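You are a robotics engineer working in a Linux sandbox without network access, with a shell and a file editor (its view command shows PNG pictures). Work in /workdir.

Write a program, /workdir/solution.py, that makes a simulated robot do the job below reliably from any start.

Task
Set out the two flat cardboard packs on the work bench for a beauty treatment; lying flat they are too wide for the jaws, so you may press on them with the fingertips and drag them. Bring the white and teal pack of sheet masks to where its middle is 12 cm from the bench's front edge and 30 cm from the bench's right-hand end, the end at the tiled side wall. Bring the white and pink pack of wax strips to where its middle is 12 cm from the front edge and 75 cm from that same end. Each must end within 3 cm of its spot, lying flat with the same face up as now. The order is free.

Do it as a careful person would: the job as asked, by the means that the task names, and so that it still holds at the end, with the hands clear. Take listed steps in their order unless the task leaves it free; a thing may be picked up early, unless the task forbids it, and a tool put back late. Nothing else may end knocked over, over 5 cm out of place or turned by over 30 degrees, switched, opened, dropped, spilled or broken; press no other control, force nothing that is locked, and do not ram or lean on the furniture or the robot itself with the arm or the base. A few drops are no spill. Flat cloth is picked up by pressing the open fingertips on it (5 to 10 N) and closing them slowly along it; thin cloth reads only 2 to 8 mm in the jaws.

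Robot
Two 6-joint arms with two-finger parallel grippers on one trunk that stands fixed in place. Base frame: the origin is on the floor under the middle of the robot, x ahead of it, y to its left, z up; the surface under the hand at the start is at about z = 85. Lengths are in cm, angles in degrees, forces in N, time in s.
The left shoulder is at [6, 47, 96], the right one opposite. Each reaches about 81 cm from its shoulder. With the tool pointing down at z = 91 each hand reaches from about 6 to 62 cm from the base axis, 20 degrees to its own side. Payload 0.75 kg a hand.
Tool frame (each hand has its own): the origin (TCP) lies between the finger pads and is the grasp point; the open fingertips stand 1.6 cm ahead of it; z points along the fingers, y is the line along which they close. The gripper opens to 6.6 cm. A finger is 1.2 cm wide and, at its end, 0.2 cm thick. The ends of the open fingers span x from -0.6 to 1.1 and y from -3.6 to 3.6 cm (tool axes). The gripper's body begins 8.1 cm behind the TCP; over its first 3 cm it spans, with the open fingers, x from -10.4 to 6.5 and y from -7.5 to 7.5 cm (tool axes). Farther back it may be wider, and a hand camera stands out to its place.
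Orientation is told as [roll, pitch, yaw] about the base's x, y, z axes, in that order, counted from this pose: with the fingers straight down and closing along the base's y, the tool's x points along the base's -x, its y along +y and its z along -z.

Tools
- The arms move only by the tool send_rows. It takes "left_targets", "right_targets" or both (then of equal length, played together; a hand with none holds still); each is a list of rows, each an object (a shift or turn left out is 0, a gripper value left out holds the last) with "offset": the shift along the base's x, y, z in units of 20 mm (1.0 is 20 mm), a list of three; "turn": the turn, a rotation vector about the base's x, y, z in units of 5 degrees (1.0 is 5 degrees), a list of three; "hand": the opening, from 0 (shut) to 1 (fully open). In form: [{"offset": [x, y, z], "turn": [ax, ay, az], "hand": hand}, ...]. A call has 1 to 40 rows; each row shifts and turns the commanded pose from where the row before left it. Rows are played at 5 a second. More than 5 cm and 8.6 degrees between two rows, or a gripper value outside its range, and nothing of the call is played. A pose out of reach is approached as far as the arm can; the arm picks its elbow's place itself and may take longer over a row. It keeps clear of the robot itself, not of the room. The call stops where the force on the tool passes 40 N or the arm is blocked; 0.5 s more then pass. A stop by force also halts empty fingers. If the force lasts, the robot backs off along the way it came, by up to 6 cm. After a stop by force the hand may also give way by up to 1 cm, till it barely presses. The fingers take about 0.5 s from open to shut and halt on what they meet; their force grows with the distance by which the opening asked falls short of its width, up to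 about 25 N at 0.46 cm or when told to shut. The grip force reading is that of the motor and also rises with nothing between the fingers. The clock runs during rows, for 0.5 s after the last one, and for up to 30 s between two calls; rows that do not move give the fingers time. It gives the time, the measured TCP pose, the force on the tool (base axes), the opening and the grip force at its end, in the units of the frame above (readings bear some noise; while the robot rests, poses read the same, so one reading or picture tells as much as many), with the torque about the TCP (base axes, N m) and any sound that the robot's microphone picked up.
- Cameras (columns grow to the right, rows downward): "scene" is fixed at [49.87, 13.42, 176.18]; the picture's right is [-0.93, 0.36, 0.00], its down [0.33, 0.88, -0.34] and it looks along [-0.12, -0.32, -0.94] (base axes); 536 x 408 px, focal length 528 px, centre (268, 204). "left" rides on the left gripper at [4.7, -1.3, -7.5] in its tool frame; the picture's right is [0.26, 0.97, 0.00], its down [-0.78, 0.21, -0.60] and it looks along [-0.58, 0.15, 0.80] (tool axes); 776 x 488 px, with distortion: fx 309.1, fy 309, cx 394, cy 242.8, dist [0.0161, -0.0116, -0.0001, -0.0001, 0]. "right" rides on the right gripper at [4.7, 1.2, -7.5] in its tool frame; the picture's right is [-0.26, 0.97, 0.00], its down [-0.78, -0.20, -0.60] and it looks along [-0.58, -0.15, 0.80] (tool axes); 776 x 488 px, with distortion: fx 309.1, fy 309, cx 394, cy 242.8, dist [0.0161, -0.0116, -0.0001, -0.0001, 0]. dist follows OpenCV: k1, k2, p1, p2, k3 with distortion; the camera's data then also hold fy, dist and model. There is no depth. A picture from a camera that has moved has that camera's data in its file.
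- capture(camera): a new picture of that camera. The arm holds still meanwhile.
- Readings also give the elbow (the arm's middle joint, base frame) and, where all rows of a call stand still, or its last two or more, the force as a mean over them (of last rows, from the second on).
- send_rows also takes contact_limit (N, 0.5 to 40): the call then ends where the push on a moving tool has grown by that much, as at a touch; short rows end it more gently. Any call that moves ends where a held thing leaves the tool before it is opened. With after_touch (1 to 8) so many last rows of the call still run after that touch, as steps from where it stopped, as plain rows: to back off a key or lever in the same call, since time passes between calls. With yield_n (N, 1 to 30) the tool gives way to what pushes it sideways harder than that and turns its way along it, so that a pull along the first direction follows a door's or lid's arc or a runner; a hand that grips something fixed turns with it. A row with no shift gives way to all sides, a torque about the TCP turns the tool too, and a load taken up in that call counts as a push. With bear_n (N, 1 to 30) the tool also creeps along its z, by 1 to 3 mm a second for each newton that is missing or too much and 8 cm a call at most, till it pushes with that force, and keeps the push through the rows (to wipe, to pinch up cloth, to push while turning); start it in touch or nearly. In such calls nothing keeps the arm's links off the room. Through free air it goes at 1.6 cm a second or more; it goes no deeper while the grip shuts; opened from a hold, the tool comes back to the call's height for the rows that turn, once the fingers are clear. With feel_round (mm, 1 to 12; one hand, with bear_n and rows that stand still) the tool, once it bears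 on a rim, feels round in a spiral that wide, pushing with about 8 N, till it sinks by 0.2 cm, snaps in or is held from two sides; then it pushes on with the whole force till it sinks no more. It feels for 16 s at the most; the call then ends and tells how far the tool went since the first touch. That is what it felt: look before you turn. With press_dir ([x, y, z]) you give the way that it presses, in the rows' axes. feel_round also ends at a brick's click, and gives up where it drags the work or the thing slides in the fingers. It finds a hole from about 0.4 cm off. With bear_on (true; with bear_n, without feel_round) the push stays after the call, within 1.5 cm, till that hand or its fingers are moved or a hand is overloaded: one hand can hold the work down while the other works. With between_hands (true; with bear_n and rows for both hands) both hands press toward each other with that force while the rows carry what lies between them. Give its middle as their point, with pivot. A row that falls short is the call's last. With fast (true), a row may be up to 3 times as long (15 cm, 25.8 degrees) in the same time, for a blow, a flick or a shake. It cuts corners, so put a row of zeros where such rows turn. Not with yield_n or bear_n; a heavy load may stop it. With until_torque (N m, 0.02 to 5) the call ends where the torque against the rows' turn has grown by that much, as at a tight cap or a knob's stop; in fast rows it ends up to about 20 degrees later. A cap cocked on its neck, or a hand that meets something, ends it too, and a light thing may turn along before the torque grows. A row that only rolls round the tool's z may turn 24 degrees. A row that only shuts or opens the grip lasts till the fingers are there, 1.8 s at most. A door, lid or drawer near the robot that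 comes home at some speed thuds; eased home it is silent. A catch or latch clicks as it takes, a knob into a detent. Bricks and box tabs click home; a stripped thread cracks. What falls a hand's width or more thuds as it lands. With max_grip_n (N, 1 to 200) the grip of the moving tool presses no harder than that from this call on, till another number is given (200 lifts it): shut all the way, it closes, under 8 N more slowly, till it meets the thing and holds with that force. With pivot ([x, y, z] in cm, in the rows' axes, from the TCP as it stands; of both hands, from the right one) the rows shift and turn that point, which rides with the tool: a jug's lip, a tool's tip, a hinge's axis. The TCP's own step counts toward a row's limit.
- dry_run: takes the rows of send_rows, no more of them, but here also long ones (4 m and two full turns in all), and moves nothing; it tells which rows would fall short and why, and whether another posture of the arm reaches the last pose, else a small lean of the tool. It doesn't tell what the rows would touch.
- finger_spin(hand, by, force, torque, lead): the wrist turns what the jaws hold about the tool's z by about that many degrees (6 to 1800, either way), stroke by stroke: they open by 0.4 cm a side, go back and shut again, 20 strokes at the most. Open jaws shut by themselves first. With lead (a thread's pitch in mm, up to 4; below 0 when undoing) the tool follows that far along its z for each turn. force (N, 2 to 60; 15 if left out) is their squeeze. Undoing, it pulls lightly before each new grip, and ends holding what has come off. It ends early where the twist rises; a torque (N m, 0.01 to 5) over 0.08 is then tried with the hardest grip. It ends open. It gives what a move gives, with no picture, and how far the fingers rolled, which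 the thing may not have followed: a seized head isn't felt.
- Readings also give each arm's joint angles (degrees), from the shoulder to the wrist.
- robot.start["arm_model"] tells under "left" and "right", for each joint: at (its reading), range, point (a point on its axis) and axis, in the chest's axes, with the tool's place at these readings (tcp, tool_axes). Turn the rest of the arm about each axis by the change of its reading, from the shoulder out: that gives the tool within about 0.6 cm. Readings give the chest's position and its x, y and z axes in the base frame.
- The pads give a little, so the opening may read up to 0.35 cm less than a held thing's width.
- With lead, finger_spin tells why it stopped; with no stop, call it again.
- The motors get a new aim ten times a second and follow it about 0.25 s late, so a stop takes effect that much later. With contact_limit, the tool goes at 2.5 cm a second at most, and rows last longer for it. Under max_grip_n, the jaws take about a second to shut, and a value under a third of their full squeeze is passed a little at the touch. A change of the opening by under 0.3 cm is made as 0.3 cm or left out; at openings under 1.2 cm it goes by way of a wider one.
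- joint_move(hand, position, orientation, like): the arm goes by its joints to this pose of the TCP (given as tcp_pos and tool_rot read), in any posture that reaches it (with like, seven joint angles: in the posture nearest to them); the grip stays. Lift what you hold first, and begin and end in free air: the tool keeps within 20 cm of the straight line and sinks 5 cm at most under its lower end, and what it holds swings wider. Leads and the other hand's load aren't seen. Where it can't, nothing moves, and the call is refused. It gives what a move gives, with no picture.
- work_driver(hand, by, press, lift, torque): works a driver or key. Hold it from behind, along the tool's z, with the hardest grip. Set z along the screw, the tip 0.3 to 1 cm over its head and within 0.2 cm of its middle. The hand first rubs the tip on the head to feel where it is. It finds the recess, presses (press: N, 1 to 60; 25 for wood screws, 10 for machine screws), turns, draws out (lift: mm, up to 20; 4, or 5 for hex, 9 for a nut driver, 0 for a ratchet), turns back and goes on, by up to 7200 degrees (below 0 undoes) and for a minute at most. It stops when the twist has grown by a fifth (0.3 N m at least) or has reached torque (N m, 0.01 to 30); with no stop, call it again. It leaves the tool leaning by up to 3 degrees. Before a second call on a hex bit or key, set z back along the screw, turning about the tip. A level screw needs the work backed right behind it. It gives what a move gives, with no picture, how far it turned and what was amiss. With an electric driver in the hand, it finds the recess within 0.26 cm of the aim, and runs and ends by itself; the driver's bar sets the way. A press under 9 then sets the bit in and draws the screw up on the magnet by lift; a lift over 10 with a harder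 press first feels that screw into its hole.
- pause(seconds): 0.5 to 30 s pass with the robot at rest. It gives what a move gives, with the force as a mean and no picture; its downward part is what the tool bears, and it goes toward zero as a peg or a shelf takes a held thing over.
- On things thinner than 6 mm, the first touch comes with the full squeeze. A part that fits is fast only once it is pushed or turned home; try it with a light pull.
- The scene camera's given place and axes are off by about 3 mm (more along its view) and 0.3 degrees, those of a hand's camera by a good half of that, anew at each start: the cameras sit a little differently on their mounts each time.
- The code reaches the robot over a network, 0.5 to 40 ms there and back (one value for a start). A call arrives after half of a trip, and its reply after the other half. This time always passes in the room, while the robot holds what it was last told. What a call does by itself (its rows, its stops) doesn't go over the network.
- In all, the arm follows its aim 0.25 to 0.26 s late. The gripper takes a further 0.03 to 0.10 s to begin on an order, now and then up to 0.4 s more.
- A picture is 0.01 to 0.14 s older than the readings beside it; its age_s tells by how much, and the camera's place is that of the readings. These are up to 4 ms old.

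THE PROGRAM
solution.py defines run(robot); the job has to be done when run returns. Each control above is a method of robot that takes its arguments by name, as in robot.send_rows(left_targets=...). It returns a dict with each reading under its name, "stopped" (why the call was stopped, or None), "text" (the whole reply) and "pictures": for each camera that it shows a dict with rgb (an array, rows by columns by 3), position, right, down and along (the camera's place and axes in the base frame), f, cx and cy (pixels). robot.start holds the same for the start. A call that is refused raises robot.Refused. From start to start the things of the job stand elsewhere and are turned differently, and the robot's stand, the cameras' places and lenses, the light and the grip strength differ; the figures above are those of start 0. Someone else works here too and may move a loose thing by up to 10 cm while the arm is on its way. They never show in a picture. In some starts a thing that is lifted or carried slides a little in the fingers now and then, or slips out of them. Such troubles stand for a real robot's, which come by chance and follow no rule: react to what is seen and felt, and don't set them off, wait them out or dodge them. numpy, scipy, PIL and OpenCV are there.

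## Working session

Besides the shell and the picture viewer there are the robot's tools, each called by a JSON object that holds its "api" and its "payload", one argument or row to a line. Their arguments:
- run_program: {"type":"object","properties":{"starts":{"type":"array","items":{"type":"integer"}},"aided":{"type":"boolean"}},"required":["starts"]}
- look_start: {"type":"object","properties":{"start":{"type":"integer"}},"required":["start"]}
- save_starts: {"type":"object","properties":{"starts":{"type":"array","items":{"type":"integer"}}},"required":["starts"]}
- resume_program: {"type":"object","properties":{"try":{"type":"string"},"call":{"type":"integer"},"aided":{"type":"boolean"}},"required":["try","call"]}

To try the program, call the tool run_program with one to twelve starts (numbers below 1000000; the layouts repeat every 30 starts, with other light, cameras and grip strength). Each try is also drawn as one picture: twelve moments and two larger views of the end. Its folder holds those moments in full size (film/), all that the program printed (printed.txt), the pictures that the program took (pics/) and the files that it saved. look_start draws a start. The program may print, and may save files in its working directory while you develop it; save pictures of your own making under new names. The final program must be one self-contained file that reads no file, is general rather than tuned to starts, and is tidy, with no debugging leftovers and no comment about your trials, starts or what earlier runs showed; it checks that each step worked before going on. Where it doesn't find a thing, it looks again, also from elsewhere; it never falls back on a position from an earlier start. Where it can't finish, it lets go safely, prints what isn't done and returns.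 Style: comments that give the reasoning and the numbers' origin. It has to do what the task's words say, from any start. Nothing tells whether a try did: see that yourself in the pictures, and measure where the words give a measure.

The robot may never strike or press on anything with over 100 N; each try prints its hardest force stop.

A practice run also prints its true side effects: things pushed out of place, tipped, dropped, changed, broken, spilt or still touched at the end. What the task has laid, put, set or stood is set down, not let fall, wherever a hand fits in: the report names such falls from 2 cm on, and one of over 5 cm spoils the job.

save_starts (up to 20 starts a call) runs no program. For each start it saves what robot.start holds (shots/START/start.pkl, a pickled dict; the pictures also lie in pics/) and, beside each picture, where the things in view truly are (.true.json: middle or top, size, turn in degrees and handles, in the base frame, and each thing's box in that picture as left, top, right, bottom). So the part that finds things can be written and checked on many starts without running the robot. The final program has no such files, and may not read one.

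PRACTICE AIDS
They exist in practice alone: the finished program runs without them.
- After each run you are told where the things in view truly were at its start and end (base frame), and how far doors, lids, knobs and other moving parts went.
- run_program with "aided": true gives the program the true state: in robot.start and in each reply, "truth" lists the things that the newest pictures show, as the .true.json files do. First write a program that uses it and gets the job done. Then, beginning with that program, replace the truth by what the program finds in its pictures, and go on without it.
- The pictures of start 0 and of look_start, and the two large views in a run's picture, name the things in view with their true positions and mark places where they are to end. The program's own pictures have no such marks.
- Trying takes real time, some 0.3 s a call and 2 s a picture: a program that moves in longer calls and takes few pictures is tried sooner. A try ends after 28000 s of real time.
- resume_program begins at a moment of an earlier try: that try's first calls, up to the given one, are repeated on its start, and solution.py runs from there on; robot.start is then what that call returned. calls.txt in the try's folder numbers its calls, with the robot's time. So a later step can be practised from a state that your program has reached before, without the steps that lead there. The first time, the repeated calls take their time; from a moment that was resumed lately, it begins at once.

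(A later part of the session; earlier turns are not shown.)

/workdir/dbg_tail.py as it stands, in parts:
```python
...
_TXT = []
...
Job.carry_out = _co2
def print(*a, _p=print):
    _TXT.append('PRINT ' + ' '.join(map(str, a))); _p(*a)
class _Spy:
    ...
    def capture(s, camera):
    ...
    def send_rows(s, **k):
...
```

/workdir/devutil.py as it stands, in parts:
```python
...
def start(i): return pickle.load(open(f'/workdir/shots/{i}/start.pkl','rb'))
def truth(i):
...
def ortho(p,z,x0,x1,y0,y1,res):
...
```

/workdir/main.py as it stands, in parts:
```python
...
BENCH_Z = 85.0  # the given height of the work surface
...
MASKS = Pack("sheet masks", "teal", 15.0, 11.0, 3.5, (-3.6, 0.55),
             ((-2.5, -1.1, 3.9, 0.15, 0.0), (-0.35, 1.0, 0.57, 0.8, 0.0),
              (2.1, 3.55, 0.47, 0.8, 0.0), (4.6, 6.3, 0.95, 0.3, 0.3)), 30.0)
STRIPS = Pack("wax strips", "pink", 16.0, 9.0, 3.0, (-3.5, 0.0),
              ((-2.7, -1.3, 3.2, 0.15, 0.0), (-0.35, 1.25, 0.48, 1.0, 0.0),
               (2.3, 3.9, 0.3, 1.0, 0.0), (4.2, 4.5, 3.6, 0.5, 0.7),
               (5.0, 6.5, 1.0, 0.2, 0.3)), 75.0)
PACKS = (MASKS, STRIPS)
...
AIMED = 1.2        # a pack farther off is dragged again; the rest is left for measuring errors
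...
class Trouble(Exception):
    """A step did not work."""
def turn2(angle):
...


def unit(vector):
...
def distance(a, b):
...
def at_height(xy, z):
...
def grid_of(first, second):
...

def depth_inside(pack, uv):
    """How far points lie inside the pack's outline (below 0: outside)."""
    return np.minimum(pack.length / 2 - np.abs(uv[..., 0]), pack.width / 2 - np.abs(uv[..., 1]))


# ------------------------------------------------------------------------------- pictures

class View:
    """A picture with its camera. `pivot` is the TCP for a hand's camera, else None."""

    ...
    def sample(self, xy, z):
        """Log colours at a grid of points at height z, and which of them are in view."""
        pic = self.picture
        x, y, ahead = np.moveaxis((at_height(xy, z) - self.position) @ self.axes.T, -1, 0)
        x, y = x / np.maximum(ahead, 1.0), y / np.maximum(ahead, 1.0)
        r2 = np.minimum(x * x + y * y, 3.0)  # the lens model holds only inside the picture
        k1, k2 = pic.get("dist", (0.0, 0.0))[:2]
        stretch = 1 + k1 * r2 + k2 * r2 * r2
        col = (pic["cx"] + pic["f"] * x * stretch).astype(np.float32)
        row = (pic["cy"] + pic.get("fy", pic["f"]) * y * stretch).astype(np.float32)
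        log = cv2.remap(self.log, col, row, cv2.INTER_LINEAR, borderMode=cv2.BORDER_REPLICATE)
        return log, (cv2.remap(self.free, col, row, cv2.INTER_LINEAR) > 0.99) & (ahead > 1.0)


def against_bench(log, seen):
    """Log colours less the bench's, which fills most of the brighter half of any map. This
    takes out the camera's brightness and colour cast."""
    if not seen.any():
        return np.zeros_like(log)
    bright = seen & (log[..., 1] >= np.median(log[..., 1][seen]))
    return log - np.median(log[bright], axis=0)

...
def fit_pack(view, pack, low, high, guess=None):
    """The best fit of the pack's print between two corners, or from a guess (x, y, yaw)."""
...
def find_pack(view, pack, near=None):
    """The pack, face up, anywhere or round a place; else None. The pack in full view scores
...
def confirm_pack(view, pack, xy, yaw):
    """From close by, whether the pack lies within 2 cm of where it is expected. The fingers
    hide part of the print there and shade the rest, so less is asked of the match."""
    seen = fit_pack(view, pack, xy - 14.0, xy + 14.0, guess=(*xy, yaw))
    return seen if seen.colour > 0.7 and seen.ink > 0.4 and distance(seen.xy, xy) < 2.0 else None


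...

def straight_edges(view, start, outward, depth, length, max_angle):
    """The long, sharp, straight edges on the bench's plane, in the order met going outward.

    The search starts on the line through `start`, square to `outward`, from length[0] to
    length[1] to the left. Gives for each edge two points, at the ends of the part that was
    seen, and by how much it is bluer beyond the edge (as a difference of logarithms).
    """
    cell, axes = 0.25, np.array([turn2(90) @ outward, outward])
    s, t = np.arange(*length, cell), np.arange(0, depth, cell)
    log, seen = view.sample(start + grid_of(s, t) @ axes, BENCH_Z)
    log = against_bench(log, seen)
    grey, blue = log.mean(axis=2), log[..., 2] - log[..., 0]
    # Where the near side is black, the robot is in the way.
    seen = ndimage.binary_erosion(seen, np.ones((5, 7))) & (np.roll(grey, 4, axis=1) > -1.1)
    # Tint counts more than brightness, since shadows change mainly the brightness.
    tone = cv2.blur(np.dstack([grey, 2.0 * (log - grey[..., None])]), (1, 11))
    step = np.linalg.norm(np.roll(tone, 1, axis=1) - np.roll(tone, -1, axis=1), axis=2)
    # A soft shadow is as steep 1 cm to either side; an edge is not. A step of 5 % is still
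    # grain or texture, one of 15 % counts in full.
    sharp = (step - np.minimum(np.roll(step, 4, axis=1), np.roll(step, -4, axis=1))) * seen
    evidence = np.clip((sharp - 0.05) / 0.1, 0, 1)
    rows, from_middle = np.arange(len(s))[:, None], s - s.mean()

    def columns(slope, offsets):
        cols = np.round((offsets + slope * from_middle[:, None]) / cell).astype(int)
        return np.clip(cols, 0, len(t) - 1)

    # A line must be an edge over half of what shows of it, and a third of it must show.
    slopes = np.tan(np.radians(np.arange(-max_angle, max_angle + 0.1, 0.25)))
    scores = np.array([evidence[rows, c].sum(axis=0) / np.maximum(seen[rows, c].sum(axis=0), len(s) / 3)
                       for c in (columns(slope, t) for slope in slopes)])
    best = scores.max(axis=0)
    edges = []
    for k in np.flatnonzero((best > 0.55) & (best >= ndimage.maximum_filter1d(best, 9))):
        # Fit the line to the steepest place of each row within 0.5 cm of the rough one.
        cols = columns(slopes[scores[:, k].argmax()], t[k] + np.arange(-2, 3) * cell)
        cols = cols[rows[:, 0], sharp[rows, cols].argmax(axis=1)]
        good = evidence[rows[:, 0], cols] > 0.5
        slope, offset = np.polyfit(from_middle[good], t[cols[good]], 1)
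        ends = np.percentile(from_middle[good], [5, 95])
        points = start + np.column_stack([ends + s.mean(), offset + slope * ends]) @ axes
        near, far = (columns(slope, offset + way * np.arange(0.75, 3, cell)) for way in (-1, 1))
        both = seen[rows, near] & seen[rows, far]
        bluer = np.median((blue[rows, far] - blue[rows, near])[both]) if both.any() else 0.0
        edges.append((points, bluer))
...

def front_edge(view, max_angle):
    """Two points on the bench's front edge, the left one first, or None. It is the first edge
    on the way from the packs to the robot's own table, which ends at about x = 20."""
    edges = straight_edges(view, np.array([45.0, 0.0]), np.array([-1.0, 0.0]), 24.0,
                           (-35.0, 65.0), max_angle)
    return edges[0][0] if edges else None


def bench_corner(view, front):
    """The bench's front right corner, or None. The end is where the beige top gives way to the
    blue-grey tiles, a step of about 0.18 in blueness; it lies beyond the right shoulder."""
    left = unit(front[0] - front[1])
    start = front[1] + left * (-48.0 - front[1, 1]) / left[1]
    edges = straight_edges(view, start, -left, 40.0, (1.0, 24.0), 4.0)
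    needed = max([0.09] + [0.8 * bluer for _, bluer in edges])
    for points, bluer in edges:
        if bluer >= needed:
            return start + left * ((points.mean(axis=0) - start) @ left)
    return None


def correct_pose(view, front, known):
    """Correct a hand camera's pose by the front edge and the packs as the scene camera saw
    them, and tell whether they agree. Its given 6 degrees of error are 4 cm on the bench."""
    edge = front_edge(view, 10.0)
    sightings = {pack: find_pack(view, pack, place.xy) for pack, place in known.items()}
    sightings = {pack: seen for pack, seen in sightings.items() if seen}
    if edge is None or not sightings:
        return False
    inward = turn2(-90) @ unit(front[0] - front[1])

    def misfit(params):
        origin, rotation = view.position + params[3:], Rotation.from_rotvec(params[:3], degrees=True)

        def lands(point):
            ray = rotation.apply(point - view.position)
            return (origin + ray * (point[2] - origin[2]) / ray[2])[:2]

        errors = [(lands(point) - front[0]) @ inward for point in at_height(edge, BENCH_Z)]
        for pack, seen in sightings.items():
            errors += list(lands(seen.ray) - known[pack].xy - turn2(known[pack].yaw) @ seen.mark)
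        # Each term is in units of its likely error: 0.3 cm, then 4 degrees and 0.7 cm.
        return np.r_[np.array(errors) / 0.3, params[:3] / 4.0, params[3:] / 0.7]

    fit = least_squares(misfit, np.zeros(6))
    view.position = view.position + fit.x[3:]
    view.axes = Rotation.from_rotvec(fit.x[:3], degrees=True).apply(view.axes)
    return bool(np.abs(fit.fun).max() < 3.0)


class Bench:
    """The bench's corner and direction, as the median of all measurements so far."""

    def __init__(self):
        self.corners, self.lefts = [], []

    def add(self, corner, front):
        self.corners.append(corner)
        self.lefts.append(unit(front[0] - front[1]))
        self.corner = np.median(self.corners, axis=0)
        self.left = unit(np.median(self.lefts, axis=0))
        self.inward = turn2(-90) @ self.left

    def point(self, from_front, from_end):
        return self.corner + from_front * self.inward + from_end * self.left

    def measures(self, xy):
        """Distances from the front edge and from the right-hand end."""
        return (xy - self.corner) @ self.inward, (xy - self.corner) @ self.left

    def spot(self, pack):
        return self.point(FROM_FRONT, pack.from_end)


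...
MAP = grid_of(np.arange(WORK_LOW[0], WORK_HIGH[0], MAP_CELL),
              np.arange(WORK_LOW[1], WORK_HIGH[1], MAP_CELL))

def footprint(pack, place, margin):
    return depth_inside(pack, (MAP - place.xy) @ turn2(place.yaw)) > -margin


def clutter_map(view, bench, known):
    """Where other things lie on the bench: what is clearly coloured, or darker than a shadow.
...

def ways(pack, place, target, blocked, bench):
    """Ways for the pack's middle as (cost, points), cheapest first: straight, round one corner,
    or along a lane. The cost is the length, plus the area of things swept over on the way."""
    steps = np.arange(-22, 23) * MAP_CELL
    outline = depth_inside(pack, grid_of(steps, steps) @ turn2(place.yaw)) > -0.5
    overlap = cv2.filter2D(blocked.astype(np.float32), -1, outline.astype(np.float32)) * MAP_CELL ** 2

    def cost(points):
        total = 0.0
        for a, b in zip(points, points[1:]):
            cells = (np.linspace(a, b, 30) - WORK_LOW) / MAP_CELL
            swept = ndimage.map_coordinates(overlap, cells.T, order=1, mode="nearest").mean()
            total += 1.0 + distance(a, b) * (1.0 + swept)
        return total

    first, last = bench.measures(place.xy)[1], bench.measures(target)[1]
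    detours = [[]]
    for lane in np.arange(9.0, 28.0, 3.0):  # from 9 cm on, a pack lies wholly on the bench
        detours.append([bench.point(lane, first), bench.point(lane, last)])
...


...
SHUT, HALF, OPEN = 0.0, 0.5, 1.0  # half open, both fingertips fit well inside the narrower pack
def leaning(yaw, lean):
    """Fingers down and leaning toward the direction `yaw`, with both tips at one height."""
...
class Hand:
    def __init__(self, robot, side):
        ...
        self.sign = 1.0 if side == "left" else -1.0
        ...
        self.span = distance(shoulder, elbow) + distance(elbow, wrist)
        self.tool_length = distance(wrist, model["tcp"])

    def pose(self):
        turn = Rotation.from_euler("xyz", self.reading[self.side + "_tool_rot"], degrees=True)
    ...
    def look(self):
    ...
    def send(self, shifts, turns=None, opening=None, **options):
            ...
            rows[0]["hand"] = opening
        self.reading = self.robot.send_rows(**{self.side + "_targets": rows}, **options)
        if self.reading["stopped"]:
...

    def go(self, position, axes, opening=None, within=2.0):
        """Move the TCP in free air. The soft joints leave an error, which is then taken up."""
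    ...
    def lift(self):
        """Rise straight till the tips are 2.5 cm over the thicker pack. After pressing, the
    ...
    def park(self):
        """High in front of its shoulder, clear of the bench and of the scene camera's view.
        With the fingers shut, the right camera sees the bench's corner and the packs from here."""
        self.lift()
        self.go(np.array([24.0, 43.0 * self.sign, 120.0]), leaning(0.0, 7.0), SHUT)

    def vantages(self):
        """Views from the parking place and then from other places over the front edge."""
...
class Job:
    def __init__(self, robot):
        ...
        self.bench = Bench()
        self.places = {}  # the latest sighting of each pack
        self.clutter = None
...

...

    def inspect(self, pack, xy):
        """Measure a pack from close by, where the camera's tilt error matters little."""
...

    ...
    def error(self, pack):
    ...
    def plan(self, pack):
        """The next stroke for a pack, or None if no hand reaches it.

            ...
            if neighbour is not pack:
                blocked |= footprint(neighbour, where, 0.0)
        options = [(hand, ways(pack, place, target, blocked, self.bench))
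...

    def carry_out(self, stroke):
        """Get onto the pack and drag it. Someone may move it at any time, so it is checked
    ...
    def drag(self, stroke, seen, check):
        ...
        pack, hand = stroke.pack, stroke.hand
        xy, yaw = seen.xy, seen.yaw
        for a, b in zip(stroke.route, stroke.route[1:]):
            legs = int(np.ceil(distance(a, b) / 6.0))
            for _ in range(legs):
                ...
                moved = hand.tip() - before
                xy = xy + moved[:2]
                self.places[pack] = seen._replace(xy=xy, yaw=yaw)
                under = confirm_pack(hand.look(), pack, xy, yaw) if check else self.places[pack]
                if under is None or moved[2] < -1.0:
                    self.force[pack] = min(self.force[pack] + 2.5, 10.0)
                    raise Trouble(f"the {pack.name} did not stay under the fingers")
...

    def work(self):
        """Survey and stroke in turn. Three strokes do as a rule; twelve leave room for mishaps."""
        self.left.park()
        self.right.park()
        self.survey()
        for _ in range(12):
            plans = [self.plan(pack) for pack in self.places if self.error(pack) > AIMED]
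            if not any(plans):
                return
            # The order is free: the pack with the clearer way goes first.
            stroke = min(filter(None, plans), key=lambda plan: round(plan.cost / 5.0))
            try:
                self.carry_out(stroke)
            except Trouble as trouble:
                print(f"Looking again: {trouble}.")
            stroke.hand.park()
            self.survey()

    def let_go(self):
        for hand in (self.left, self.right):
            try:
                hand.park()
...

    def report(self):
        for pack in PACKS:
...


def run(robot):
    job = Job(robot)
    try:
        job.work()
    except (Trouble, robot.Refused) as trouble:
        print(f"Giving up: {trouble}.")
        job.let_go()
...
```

View /workdir/pics/show.png

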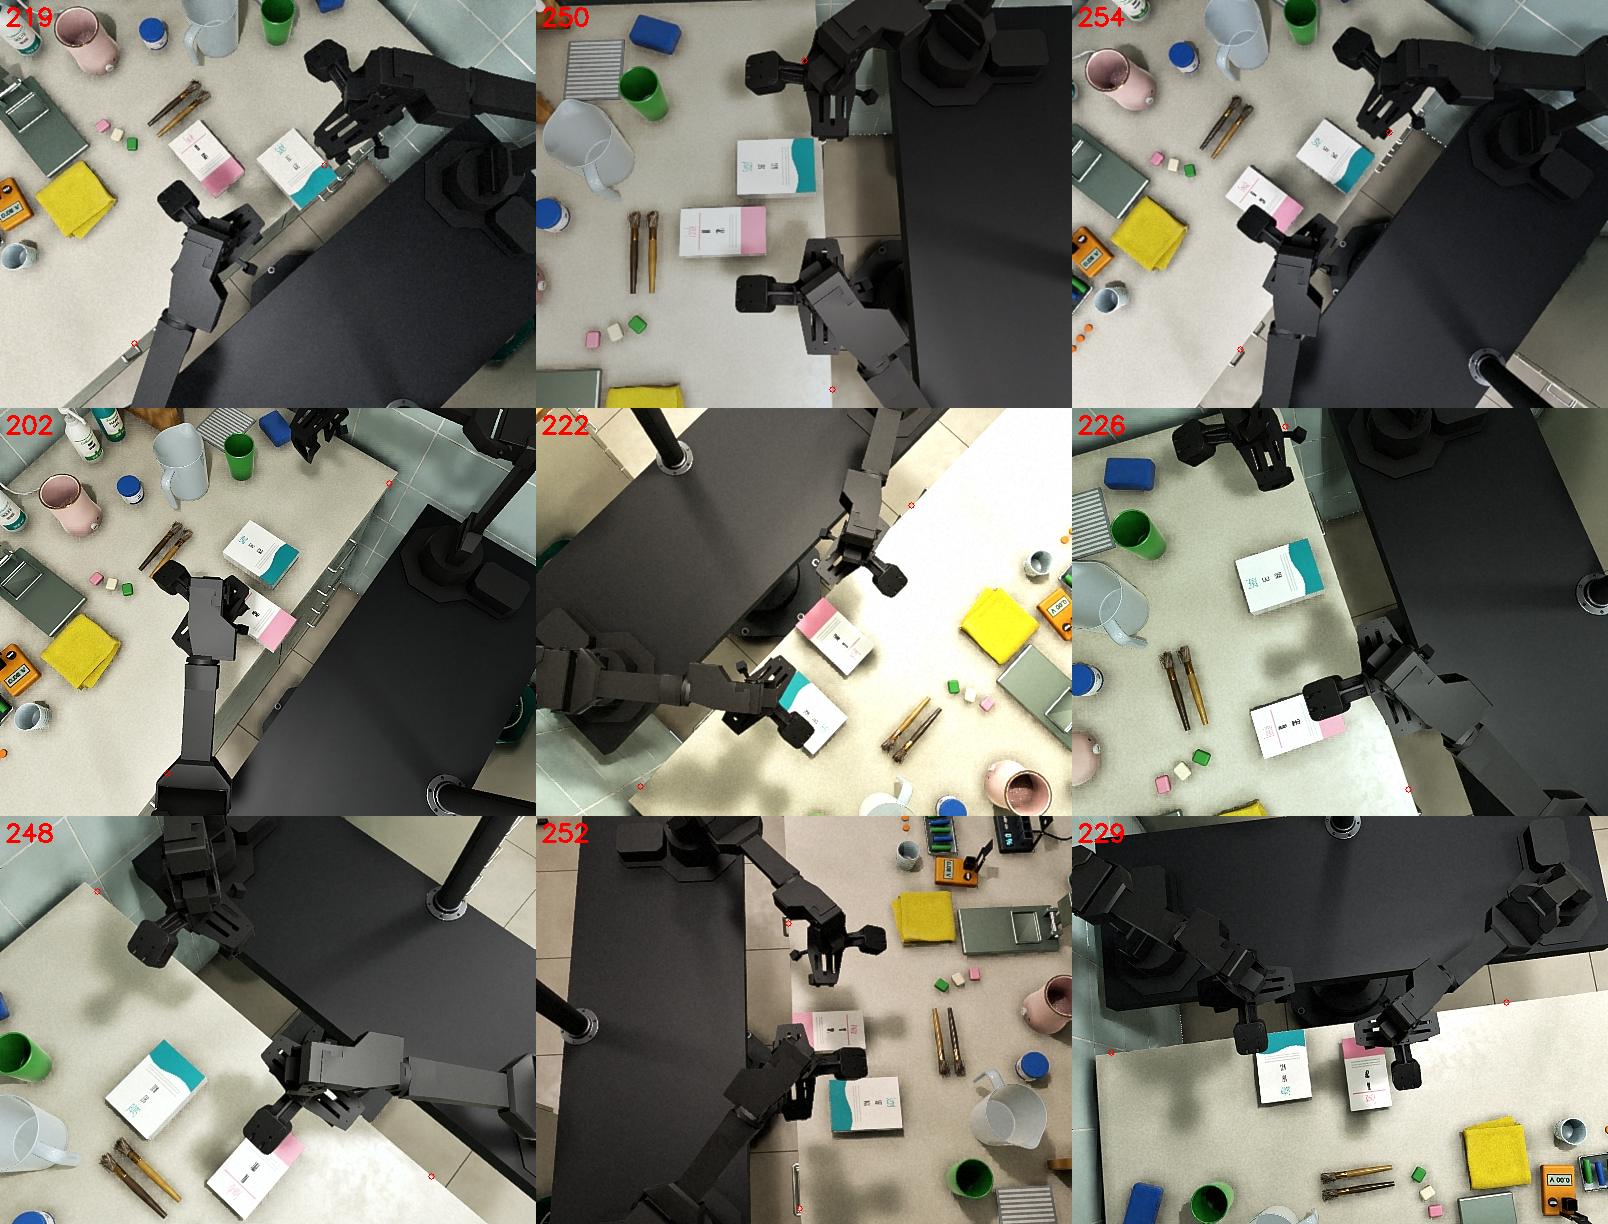

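```bash
cd /workdir && cp main.py main_v1.py && python3 - <<'E'
s=open('main.py').read()
def rep(a,b):
    global s
    assert s.count(a)==1,(s.count(a),a)
    s=s.replace(a,b)

rep('''    """From close by, whether the pack lies within 2 cm of where it is expected. The fingers
    hide part of the print there and shade the rest, so less is asked of the match."""
    seen = fit_pack(view, pack, xy - 14.0, xy + 14.0, guess=(*xy, yaw))
    return seen if seen.colour > 0.7 and seen.ink > 0.4 and distance(seen.xy, xy) < 2.0 else None
''','''    """From close by, whether the pack lies within 2 cm of where it is expected. There the band
    may be out of the picture or the ink behind a finger, so the two matches count together."""
    seen = fit_pack(view, pack, xy - 14.0, xy + 14.0, guess=(*xy, yaw))
    return seen if seen.colour + seen.ink > 1.15 and distance(seen.xy, xy) < 2.0 else None
''')

rep('''def depth_inside(pack, uv):
    """How far points lie inside the pack's outline (below 0: outside)."""
    return np.minimum(pack.length / 2 - np.abs(uv[..., 0]), pack.width / 2 - np.abs(uv[..., 1]))
''','''def depth_inside(pack, uv):
    """How far points lie inside the pack's outline (below 0: outside)."""
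    return np.minimum(pack.length / 2 - np.abs(uv[..., 0]), pack.width / 2 - np.abs(uv[..., 1]))


def footprint(pack, place, xy, margin):
    """Which points lie under the pack or within a margin of it."""
    return depth_inside(pack, (xy - place.xy) @ turn2(place.yaw)) > -margin
''')

rep('''        return log, (cv2.remap(self.free, col, row, cv2.INTER_LINEAR) > 0.99) & (ahead > 1.0)
''','''        return log, (cv2.remap(self.free, col, row, cv2.INTER_LINEAR) > 0.99) & (ahead > 1.0)

    def sample_bench(self, xy, places, margin):
        """The same on the bench, without what the packs cover and a margin round that."""
        log, seen = self.sample(xy, BENCH_Z)
        for pack, place in places.items():
            at_top = xy + (self.position[:2] - xy) * pack.height / (self.position[2] - BENCH_Z)
            seen &= ~(footprint(pack, place, xy, margin) | footprint(pack, place, at_top, margin))
        return log, seen
''')

rep('''def straight_edges(view, start, outward, depth, length, max_angle):
    """The long, sharp, straight edges on the bench's plane, in the order met going outward.

    The search starts on the line through `start`, square to `outward`, from length[0] to
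    length[1] to the left. Gives for each edge two points, at the ends of the part that was
    seen, and by how much it is bluer beyond the edge (as a difference of logarithms).
    """
    cell, axes = 0.25, np.array([turn2(90) @ outward, outward])
    s, t = np.arange(*length, cell), np.arange(0, depth, cell)
    log, seen = view.sample(start + grid_of(s, t) @ axes, BENCH_Z)
''','''def straight_edges(view, places, start, outward, depth, length, max_angle):
    """The long, sharp, straight edges on the bench's plane, in the order met going outward.

    The search starts on the line through `start`, square to `outward`, from length[0] to
    length[1] to the left. The packs at `places` are left out, as their ends may line up like
    an edge. Gives for each edge two points, at the ends of the part that was seen, and by how
    much it is bluer beyond the edge (as a difference of logarithms).
    """
    cell, axes = 0.25, np.array([turn2(90) @ outward, outward])
    s, t = np.arange(*length, cell), np.arange(0, depth, cell)
    log, seen = view.sample_bench(start + grid_of(s, t) @ axes, places, 0.5)
''')

rep('''def front_edge(view, max_angle):
    """Two points on the bench's front edge, the left one first, or None. It is the first edge
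    on the way from the packs to the robot's own table, which ends at about x = 20."""
    edges = straight_edges(view, np.array([45.0, 0.0]), np.array([-1.0, 0.0]), 24.0,
                           (-35.0, 65.0), max_angle)
''','''def front_edge(view, places):
    """Two points on the bench's front edge, the left one first, or None. It is the first edge
    on the way from the packs to the robot's own table, which ends at about x = 20. The robot
    faces the bench; 10 degrees allow for its stand and for a hand camera's error."""
    edges = straight_edges(view, places, np.array([45.0, 0.0]), np.array([-1.0, 0.0]), 24.0,
                           (-35.0, 65.0), 10.0)
''')
rep('''def bench_corner(view, front):''','''def bench_corner(view, places, front):''')
rep('''straight_edges(view, start, -left, 40.0, (1.0, 24.0), 4.0)''','''straight_edges(view, places, start, -left, 40.0, (1.0, 24.0), 4.0)''')

a=s.index('def correct_pose'); b=s.index('class Bench:')
s=s[:a]+'''def correct_pose(view, places, front):
    """Correct a hand camera's pose by the packs and the front edge as they are already known,
    and tell whether they agree. Its given 6 degrees of error are 4 cm on the bench. Two of the
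    three must show; `front` may be None."""
    sightings = {pack: find_pack(view, pack, place.xy) for pack, place in places.items()}
    sightings = {pack: seen for pack, seen in sightings.items() if seen}
    edge = None if front is None else front_edge(view, sightings)
    if len(sightings) + (edge is not None) < 2:
        return False

    def misfit(params):
        origin = view.position + params[3:]
        rotation = Rotation.from_rotvec(params[:3], degrees=True)

        def lands(point):
            ray = rotation.apply(point - view.position)
            return (origin + ray * (point[2] - origin[2]) / ray[2])[:2]

        errors = []
        for pack, seen in sightings.items():
            errors += list(lands(seen.ray) - places[pack].xy - turn2(places[pack].yaw) @ seen.mark)
        if edge is not None:
            inward = turn2(-90) @ unit(front[0] - front[1])
            errors += [(lands(point) - front[0]) @ inward for point in at_height(edge, BENCH_Z)]
        # Each term is in units of its likely error: 0.3 cm, then 4 degrees and 0.7 cm.
        return np.r_[np.array(errors) / 0.3, params[:3] / 4.0, params[3:] / 0.7]

    fit = least_squares(misfit, np.zeros(6))
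    view.position = view.position + fit.x[3:]
    view.axes = Rotation.from_rotvec(fit.x[:3], degrees=True).apply(view.axes)
    return bool(np.abs(fit.fun).max() < 3.0)


'''+s[b:]

a=s.index('def footprint(pack, place, margin)'); b=s.index('def ways(')
s=s[:a]+'''def clutter_map(view, bench, places):
    """Where other things lie on the bench: what is clearly coloured, or darker than a shadow.
    A pack's own shadow shows up to 2.5 cm round it."""
    log, seen = view.sample_bench(MAP, places, 2.5)
    seen &= bench.measures(MAP)[0] > 1.0
    log = against_bench(log, seen)
    return seen & ((np.ptp(log, axis=2) > 0.3) | (log.mean(axis=2) < -1.1))


'''+s[b:]
rep("blocked |= footprint(neighbour, where, 0.0)","blocked |= footprint(neighbour, where, MAP, 0.0)")

rep('''        self.tool_length = distance(wrist, model["tcp"])
''','''        self.tool_length = distance(wrist, model["tcp"])
        self.parked = False
''')
rep('''        self.reading = self.robot.send_rows(''','''        self.parked = False
        self.reading = self.robot.send_rows(''')
rep('''        self.lift()
        self.go(np.array([24.0, 43.0 * self.sign, 120.0]), leaning(0.0, 7.0), SHUT)
''','''        if not self.parked:
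            self.lift()
            self.go(np.array([24.0, 43.0 * self.sign, 120.0]), leaning(0.0, 7.0), SHUT)
            self.parked = True
''')

a=s.index('        self.places = {}  # the latest'); b=s.index('    def inspect(')
s=s[:a]+'''        self.places = {}  # sightings of the packs that have not been touched since
        self.hints = {}   # where each pack was last seen or left
        self.clutter = None
        # Rubber tips grip card better than card grips the bench, so a light press carries it.
        self.force = dict.fromkeys(PACKS, 5.0)

    def survey(self):
        """Park both hands, then find the packs, the bench's edges and the other things."""
        self.places, front = {}, None
        self.left.park()
        self.right.park()
        for _ in range(3):
            scene = View(self.robot.capture(camera="scene")["pictures"]["scene"])
            found = {pack: find_pack(scene, pack) for pack in PACKS}
            self.places.update({pack: seen for pack, seen in found.items() if seen})
            front = front_edge(scene, self.places) if front is None else front
            if front is not None and len(self.places) == len(PACKS):
                break
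        for pack in PACKS:
            if pack not in self.places:
                self.search(pack)
        self.hints.update({pack: seen.xy for pack, seen in self.places.items()})
        self.measure_bench(scene, front)
        self.clutter = clutter_map(scene, self.bench, self.places)

    def measure_bench(self, scene, front):
        """The scene camera seldom shows the bench's end, so the right hand's camera is used,
        also for the front edge if need be. It looks from elsewhere while nothing is known."""
        for view in self.right.vantages():
            if correct_pose(view, self.places, front):
                self.bench.measure(view, self.places, front)
            elif front is not None:
                self.bench.measure(scene, self.places, front)
            if self.bench.corners:
                self.right.park()
                return
        raise Trouble("the bench's front edge and right-hand end were not both found")

    def search(self, pack):
        """Look for a pack with the hands' cameras: where it was left, then along the bench."""
        if pack in self.hints and self.inspect(pack, self.hints[pack]):
            return
        for hand in (self.right, self.left):
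            seen = next(filter(None, (find_pack(view, pack) for view in hand.vantages())), None)
            hand.park()
            if seen and self.inspect(pack, seen.xy):
                return

'''+s[b:]

rep('''    def add(self, corner, front):
        self.corners.append(corner)
''','''    def measure(self, view, places, front):
        """Add what a view shows; where `front` is None, the view must show that edge too."""
        front = front_edge(view, places) if front is None else front
        corner = None if front is None else bench_corner(view, places, front)
        if corner is None:
            return
        self.corners.append(corner)
''')

rep('''        xy, yaw = seen.xy, seen.yaw
        for a, b in zip(stroke.route, stroke.route[1:]):''','''        xy, yaw = seen.xy, seen.yaw
        del self.places[pack]
        for a, b in zip(stroke.route, stroke.route[1:]):''')
rep('''                xy = xy + moved[:2]
                self.places[pack] = seen._replace(xy=xy, yaw=yaw)
                under = confirm_pack(hand.look(), pack, xy, yaw) if check else self.places[pack]
                if under is None or moved[2] < -1.0:
''','''                self.hints[pack] = xy = xy + moved[:2]
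                under = confirm_pack(hand.look(), pack, xy, yaw) if check else seen._replace(xy=xy)
                if under is None or moved[2] < -1.0:
''')

a=s.index('    def work(self):'); b=s.index('    def report(self):')
s=s[:a]+'''    def work(self):
        """Survey and stroke in turn. Three strokes do as a rule; twelve leave room for mishaps."""
        for strokes_left in range(12, -1, -1):
            try:
                self.survey()
                plans = [self.plan(pack) for pack in self.places if self.error(pack) > AIMED]
                if not any(plans) or not strokes_left:
                    return
                # The order is free: the pack with the clearer way goes first.
                self.carry_out(min(filter(None, plans), key=lambda plan: round(plan.cost / 5.0)))
            except (Trouble, self.robot.Refused) as trouble:
                print(f"A step failed: {trouble}.")

    def let_go(self):
        for hand in (self.left, self.right):
            try:
                hand.park()
            except (Trouble, self.robot.Refused) as trouble:
                print(f"Could not park: {trouble}.")

'''+s[b:]
a=s.index('def run(robot):')
s=s[:a]+'''def run(robot):
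    job = Job(robot)
    job.work()
    job.let_go()
    job.report()
'''
open('main.py','w').write(s)
E
cat > t6.py <<'E'
import numpy as np, sys
from multiprocessing import Pool
import devutil as D, main as M
def one(i):
    S=D.start(i); T=D.truth(i); v=M.View(S['pictures']['scene']); c=D.corner(i)
    out=f"{i:4d} "; pl={}
    for p,n in((M.MASKS,'sheet masks box'),(M.STRIPS,'wax strips box')):
        s=M.fit_pack(v,p,M.WORK_LOW,M.WORK_HIGH)
        e=s.xy-T[n]['centre'][:2]
        if np.linalg.norm(e)<2: pl[p]=s; ex=e[0]
    f=M.front_edge(v,pl)
    if f is None: out+="NO FRONT"
    else:
        xs=np.interp([c[1]+30,c[1]+75],f[::-1,1],f[::-1,0])-c[0]-ex
        out+=f"rel err {np.round(xs,1)} span {f[0,1]-f[1,1]:.0f} {'!!!' if np.abs(xs).max()>.7 else ''}"
    return out
if __name__=='__main__':
    with Pool(2) as P:
        R=P.map(one,list(range(40))+list(range(200,260)))
    for k in range(0,len(R),3): print(' | '.join(r.ljust(42) for r in R[k:k+3]))
E
python3 t6.py
```

```text
   0 rel err [-0.3 -0.5] span 77           |    1 rel err [-0.1 -0.2] span 78           |    2 rel err [ 0.  -0.2] span 87          
   3 rel err [-0.4 -0.3] span 68           |    4 rel err [-0.  -0.2] span 77           |    5 rel err [-0.7  0.8] span 73 !!!      
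   6 rel err [-0.1 -0.2] span 91           |    7 rel err [-0.1 -0.1] span 85           |    8 rel err [-0.2 -0.2] span 88          
   9 rel err [-0.3 -0.2] span 80           |   10 rel err [-0.3 -0.2] span 79           |   11 rel err [-0.  -0.2] span 88          
  12 rel err [-0.3 -0.1] span 83           |   13 rel err [-0.3 -0.1] span 57           |   14 rel err [3.7 0.6] span 54 !!!        
  15 rel err [-0.3 -0.2] span 90           |   16 rel err [ 6.1 -0.5] span 72 !!!       |   17 rel err [-0.3 -0.1] span 90          
  18 rel err [-0.1 -0.2] span 69           |   19 rel err [-0.2 -0.2] span 78           |   20 rel err [-0.5 -0.1] span 79          
  21 rel err [-0.2 -0.1] span 75           |   22 rel err [-0.2 -0.3] span 82           |   23 rel err [-0.2 -0.2] span 89          
  24 rel err [-0.  -0.4] span 82           |   25 rel err [-0.2 -0.1] span 88           |   26 rel err [-0.2 -0.1] span 90          
  27 rel err [-0.1 -0.1] span 82           |   28 rel err [-0.1 -0.2] span 83           |   29 rel err [-0.1 -0.1] span 72          
  30 rel err [-0.2 -0.1] span 89           |   31 rel err [-0.3 -0.2] span 75           |   32 rel err [-0.2 -0.5] span 68          
  33 rel err [-0.  -0.3] span 83           |   34 rel err [-0.2 -0.2] span 81           |   35 rel err [-0.3 -0.1] span 88          
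  36 rel err [-0.1 -0.1] span 89           |   37 rel err [-0.1 -0.2] span 90           |   38 rel err [-0.4 -0.2] span 65          
  39 rel err [-0.3 -0.3] span 68           |  200 rel err [-0.1 -0.3] span 80           |  201 rel err [-0.4 -0.2] span 83          
 202 rel err [-0.1 -0.1] span 90           |  203 rel err [-0.3 -0.1] span 89           |  204 rel err [-0.3 -0.1] span 84          
 205 rel err [-0.1 -0.3] span 83           |  206 rel err [-0.3 -0.5] span 89           |  207 rel err [-0.3 -0.4] span 81          
 208 rel err [-0.2 -0.1] span 76           |  209 rel err [-0.3 -0.2] span 89           |  210 rel err [-0.3 -0.3] span 86          
 211 rel err [-0.4 -0.2] span 82           |  212 rel err [-0.2 -0.2] span 80           |  213 rel err [-0.1 -0.3] span 65          
 214 rel err [0. 0.] span 61               |  215 rel err [-0.2 -0.1] span 90           |  216 rel err [-0.2 -0.2] span 88          
 217 rel err [-0.2 -0.2] span 80           |  218 rel err [-0.1 -0.3] span 64           |  219 rel err [-0.5 -0.4] span 68          
 220 rel err [-0.2 -0.2] span 82           |  221 rel err [-0.1 -0.1] span 87           |  222 rel err [-0.1 -0.1] span 90          
 223 rel err [ 0.  -0.2] span 74           |  224 rel err [-0.1 -0.1] span 78           |  225 rel err [-0.2 -0.3] span 82          
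 226 rel err [-0.3 -0. ] span 79           |  227 rel err [-0.2 -0.3] span 85           |  228 rel err [-0.4 -0.3] span 89          
 229 rel err [-0.3 -0.3] span 92           |  230 rel err [-0.4 -0. ] span 75           |  231 rel err [-0.3 -0.1] span 86          
 232 rel err [-0.1 -0.2] span 87           |  233 rel err [-0.4 -0.2] span 85           |  234 rel err [-0.3 -0.3] span 75          
 235 rel err [-0.3 -0.3] span 92           |  236 rel err [-0.3 -0.3] span 88           |  237 rel err [-0.4 -0.1] span 46          
 238 rel err [-0.5 -0.1] span 91           |  239 rel err [-0.3 -0. ] span 59           |  240 rel err [-0.2 -0.4] span 85          
 241 rel err [-0.2 -0.2] span 88           |  242 rel err [-0.2 -0.2] span 69           |  243 rel err [-0.3 -0.2] span 79          
 244 rel err [-0.2 -0. ] span 89           |  245 rel err [-0.2 -0.2] span 88           |  246 rel err [-0.4 -0.2] span 89          
 247 rel err [-0.2 -0.3] span 91           |  248 rel err [-0.2 -0.2] span 89           |  249 rel err [-0.3 -0.3] span 87          
 250 rel err [-0.2 -0.2] span 77           |  251 rel err [-0.2 -0.1] span 87           |  252 rel err [-0.4 -0.3] span 66          
 253 rel err [-0.2 -0.3] span 88           |  254 rel err [-0.4 -0.2] span 76           |  255 rel err [-0.2 -0.3] span 88          
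 256 rel err [-0.4 -0.1] span 85           |  257 rel err [-0.3 -0.2] span 88           |  258 rel err [-0.5 -0.4] span 82          
 259 rel err [-0.1 -0.3] span 89          
```

```bash
cd /workdir && python3 - <<'E'
s=open('main.py').read()
a=s.index("    # A line must be an edge over half of what shows"); b=s.index("        cols = cols[rows[:, 0], sharp")
s=s[:a]+'''    def score(slope):
        cols = columns(slope, t)
        return evidence[rows, cols].sum(axis=0) / np.maximum(seen[rows, cols].sum(axis=0), len(s) / 3)

    # A line must be an edge over half of what shows of it, and a third of it must show. One
    # that crosses a better line, or comes within 1 cm of it, only borrows from that.
    slopes = np.tan(np.radians(np.arange(-max_angle, max_angle + 0.1, 0.25)))
    scores, lines = np.array([score(slope) for slope in slopes]), []
    while scores.max() > 0.55:
        i, k = np.unravel_index(scores.argmax(), scores.shape)
        lines.append((t[k], slopes[i]))
        scores[np.abs(t - t[k]) < 1.1 + np.abs(slopes - slopes[i])[:, None] * from_middle[-1]] = 0
    edges = []
    for offset, slope in sorted(lines):
        # Fit the line to the steepest place of each row within 0.5 cm of the rough one.
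        cols = columns(slope, offset + np.arange(-2, 3) * cell)
'''+s[b:]
s=s.replace('''        return np.clip(cols, 0, len(t) - 1)

    def score''','''        return np.clip(cols, 0, len(t) - 1)

    def score''')
open('main.py','w').write(s)
E
python3 t6.py | grep -E '!!!|NO'; echo done
```

```text
   3 rel err [-0.4 -0.3] span 68           |    4 rel err [-0.  -0.2] span 77           |    5 rel err [-0.7  0.8] span 73 !!!      
done
```

```bash
cd /workdir && python3 - <<'E'
import numpy as np, cv2, devutil as D, main as M
ims=[]
for i in (5,1,31,20):
    S=D.start(i); p=S['pictures']['scene']
    o=D.ortho(p,85,18,48,-68,38,0.1)[...,::-1].copy(); cv2.putText(o,str(i),(5,25),0,0.8,(0,0,255),2); ims.append(o)
cv2.imwrite('pics/show.png',np.vstack(ims))
E
```

```text
(no output)
```

View /workdir/pics/show.png

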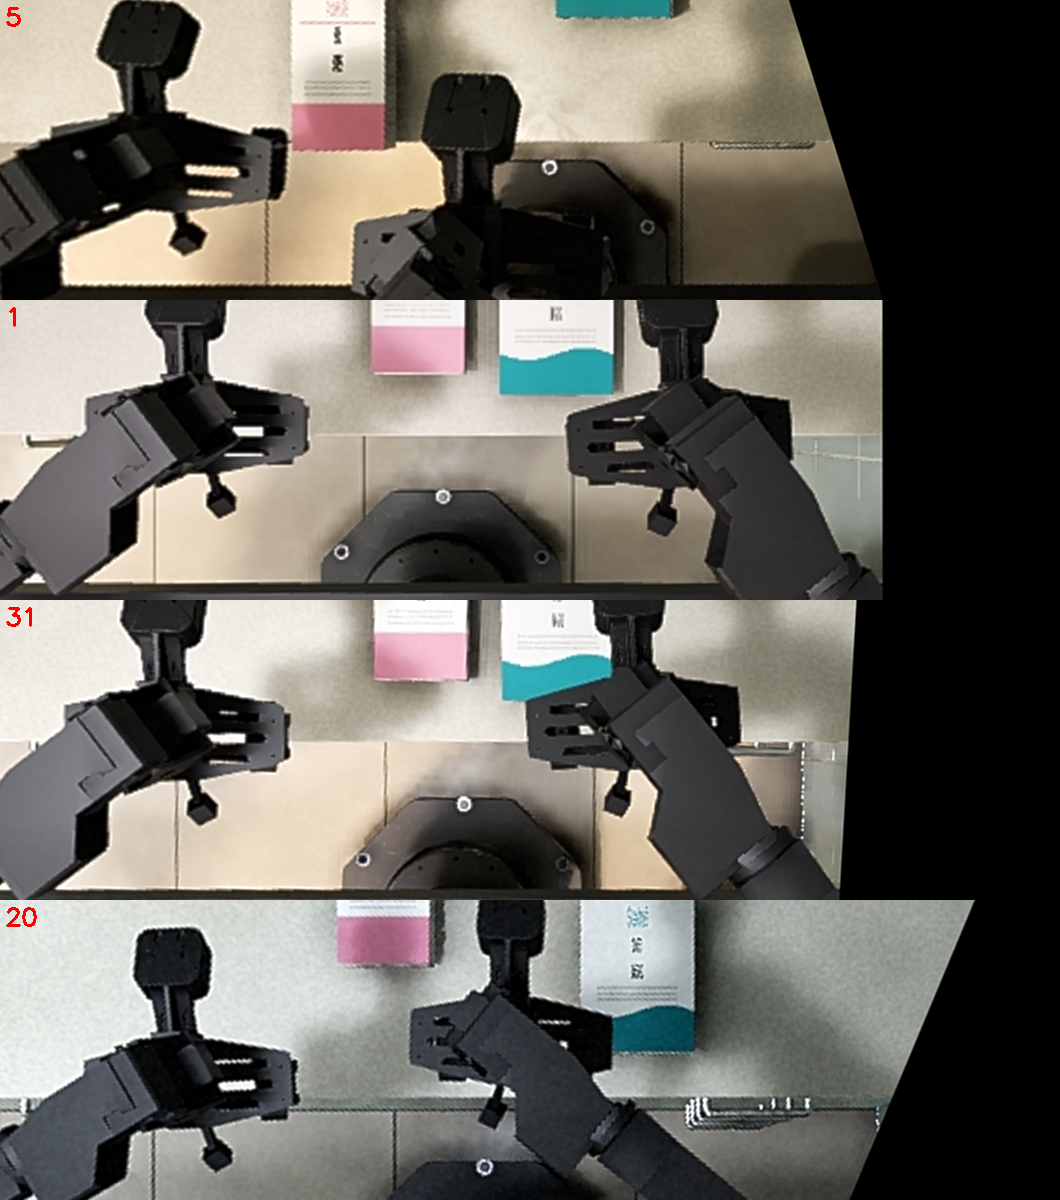

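```bash
cd /workdir && python3 - <<'E'
s=open('main.py').read()
def rep(a,b):
    global s
    assert s.count(a)==1,(s.count(a),a)
    s=s.replace(a,b)
rep('''    fit = least_squares(misfit, np.zeros(6))
    view.position = view.position + fit.x[3:]
    view.axes = Rotation.from_rotvec(fit.x[:3], degrees=True).apply(view.axes)
    return bool(np.abs(fit.fun).max() < 3.0)
''','''    fit = least_squares(misfit, np.zeros(6))
    if np.abs(fit.fun).max() > 3.0:
        return False
    view.position = view.position + fit.x[3:]
    view.axes = Rotation.from_rotvec(fit.x[:3], degrees=True).apply(view.axes)
    return True
''')
a=s.index("    def measure_bench(self"); b=s.index("    def search(self")
s=s[:a]+'''    def measure_bench(self, scene, front):
        """The scene camera seldom shows the bench's end, so the right hand's camera is used. It
        also sees the front edge with more contrast, so it decides where the two disagree."""
        for view in self.right.vantages():
            if correct_pose(view, self.places, front):
                self.bench.measure(view, self.places, front)
            elif correct_pose(view, self.places, None):
                self.bench.measure(view, self.places, None)
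            if self.bench.corners:
                break
        else:
            self.bench.measure(scene, self.places, front)
        self.right.park()
        if not self.bench.corners:
            raise Trouble("the bench's front edge and right-hand end were not both found")

'''+s[b:]
open('main.py','w').write(s)
s=open('dbg_tail.py').read()
s=s.replace("def print(","""_ms = Bench.measure
def _ms2(self, *a):
    _ms(self, *a)
    if self.corners: _TXT.append(f"    BENCH {np.round(self.corner,1)} spots {np.round(self.spot(MASKS),1)} {np.round(self.spot(STRIPS),1)}")
Bench.measure = _ms2
def print(""",1)
open('dbg_tail.py','w').write(s)
E
cat main.py dbg_tail.py > solution.py; python3 -c "import solution"
cat > summ.py <<'E'
import sys,glob,re,pickle,numpy as np, devutil as D
for d in sorted(sum((glob.glob(f'runs/{a}*') for a in sys.argv[1:]),[])):
    i=int(d.split('start')[1]); c=D.corner(i); t=open(d+'/txt.txt').read().split('\n')
    L=pickle.load(open(d+'/log.pkl','rb')); T=L[-1][3]
    e=[np.round(np.array(T[k]['centre'][:2])-c-[12,o],1).tolist() if k in T else None for k,o in(('she',30),('wax',75))]
    cs=[l.split('corner ')[1] for l in t if 'bench_corner' in l]
    print(d[5:],'err',e,'true',c,'corners',' '.join(cs),'cp',''.join('TF'['False' in l] for l in t if 'correct_pose' in l))
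    for l in t:
        if l.startswith('STROKE') or (l.startswith('PRINT') and 'Done:' not in l): print('     ',l)
E
```

```text
(no output)
```

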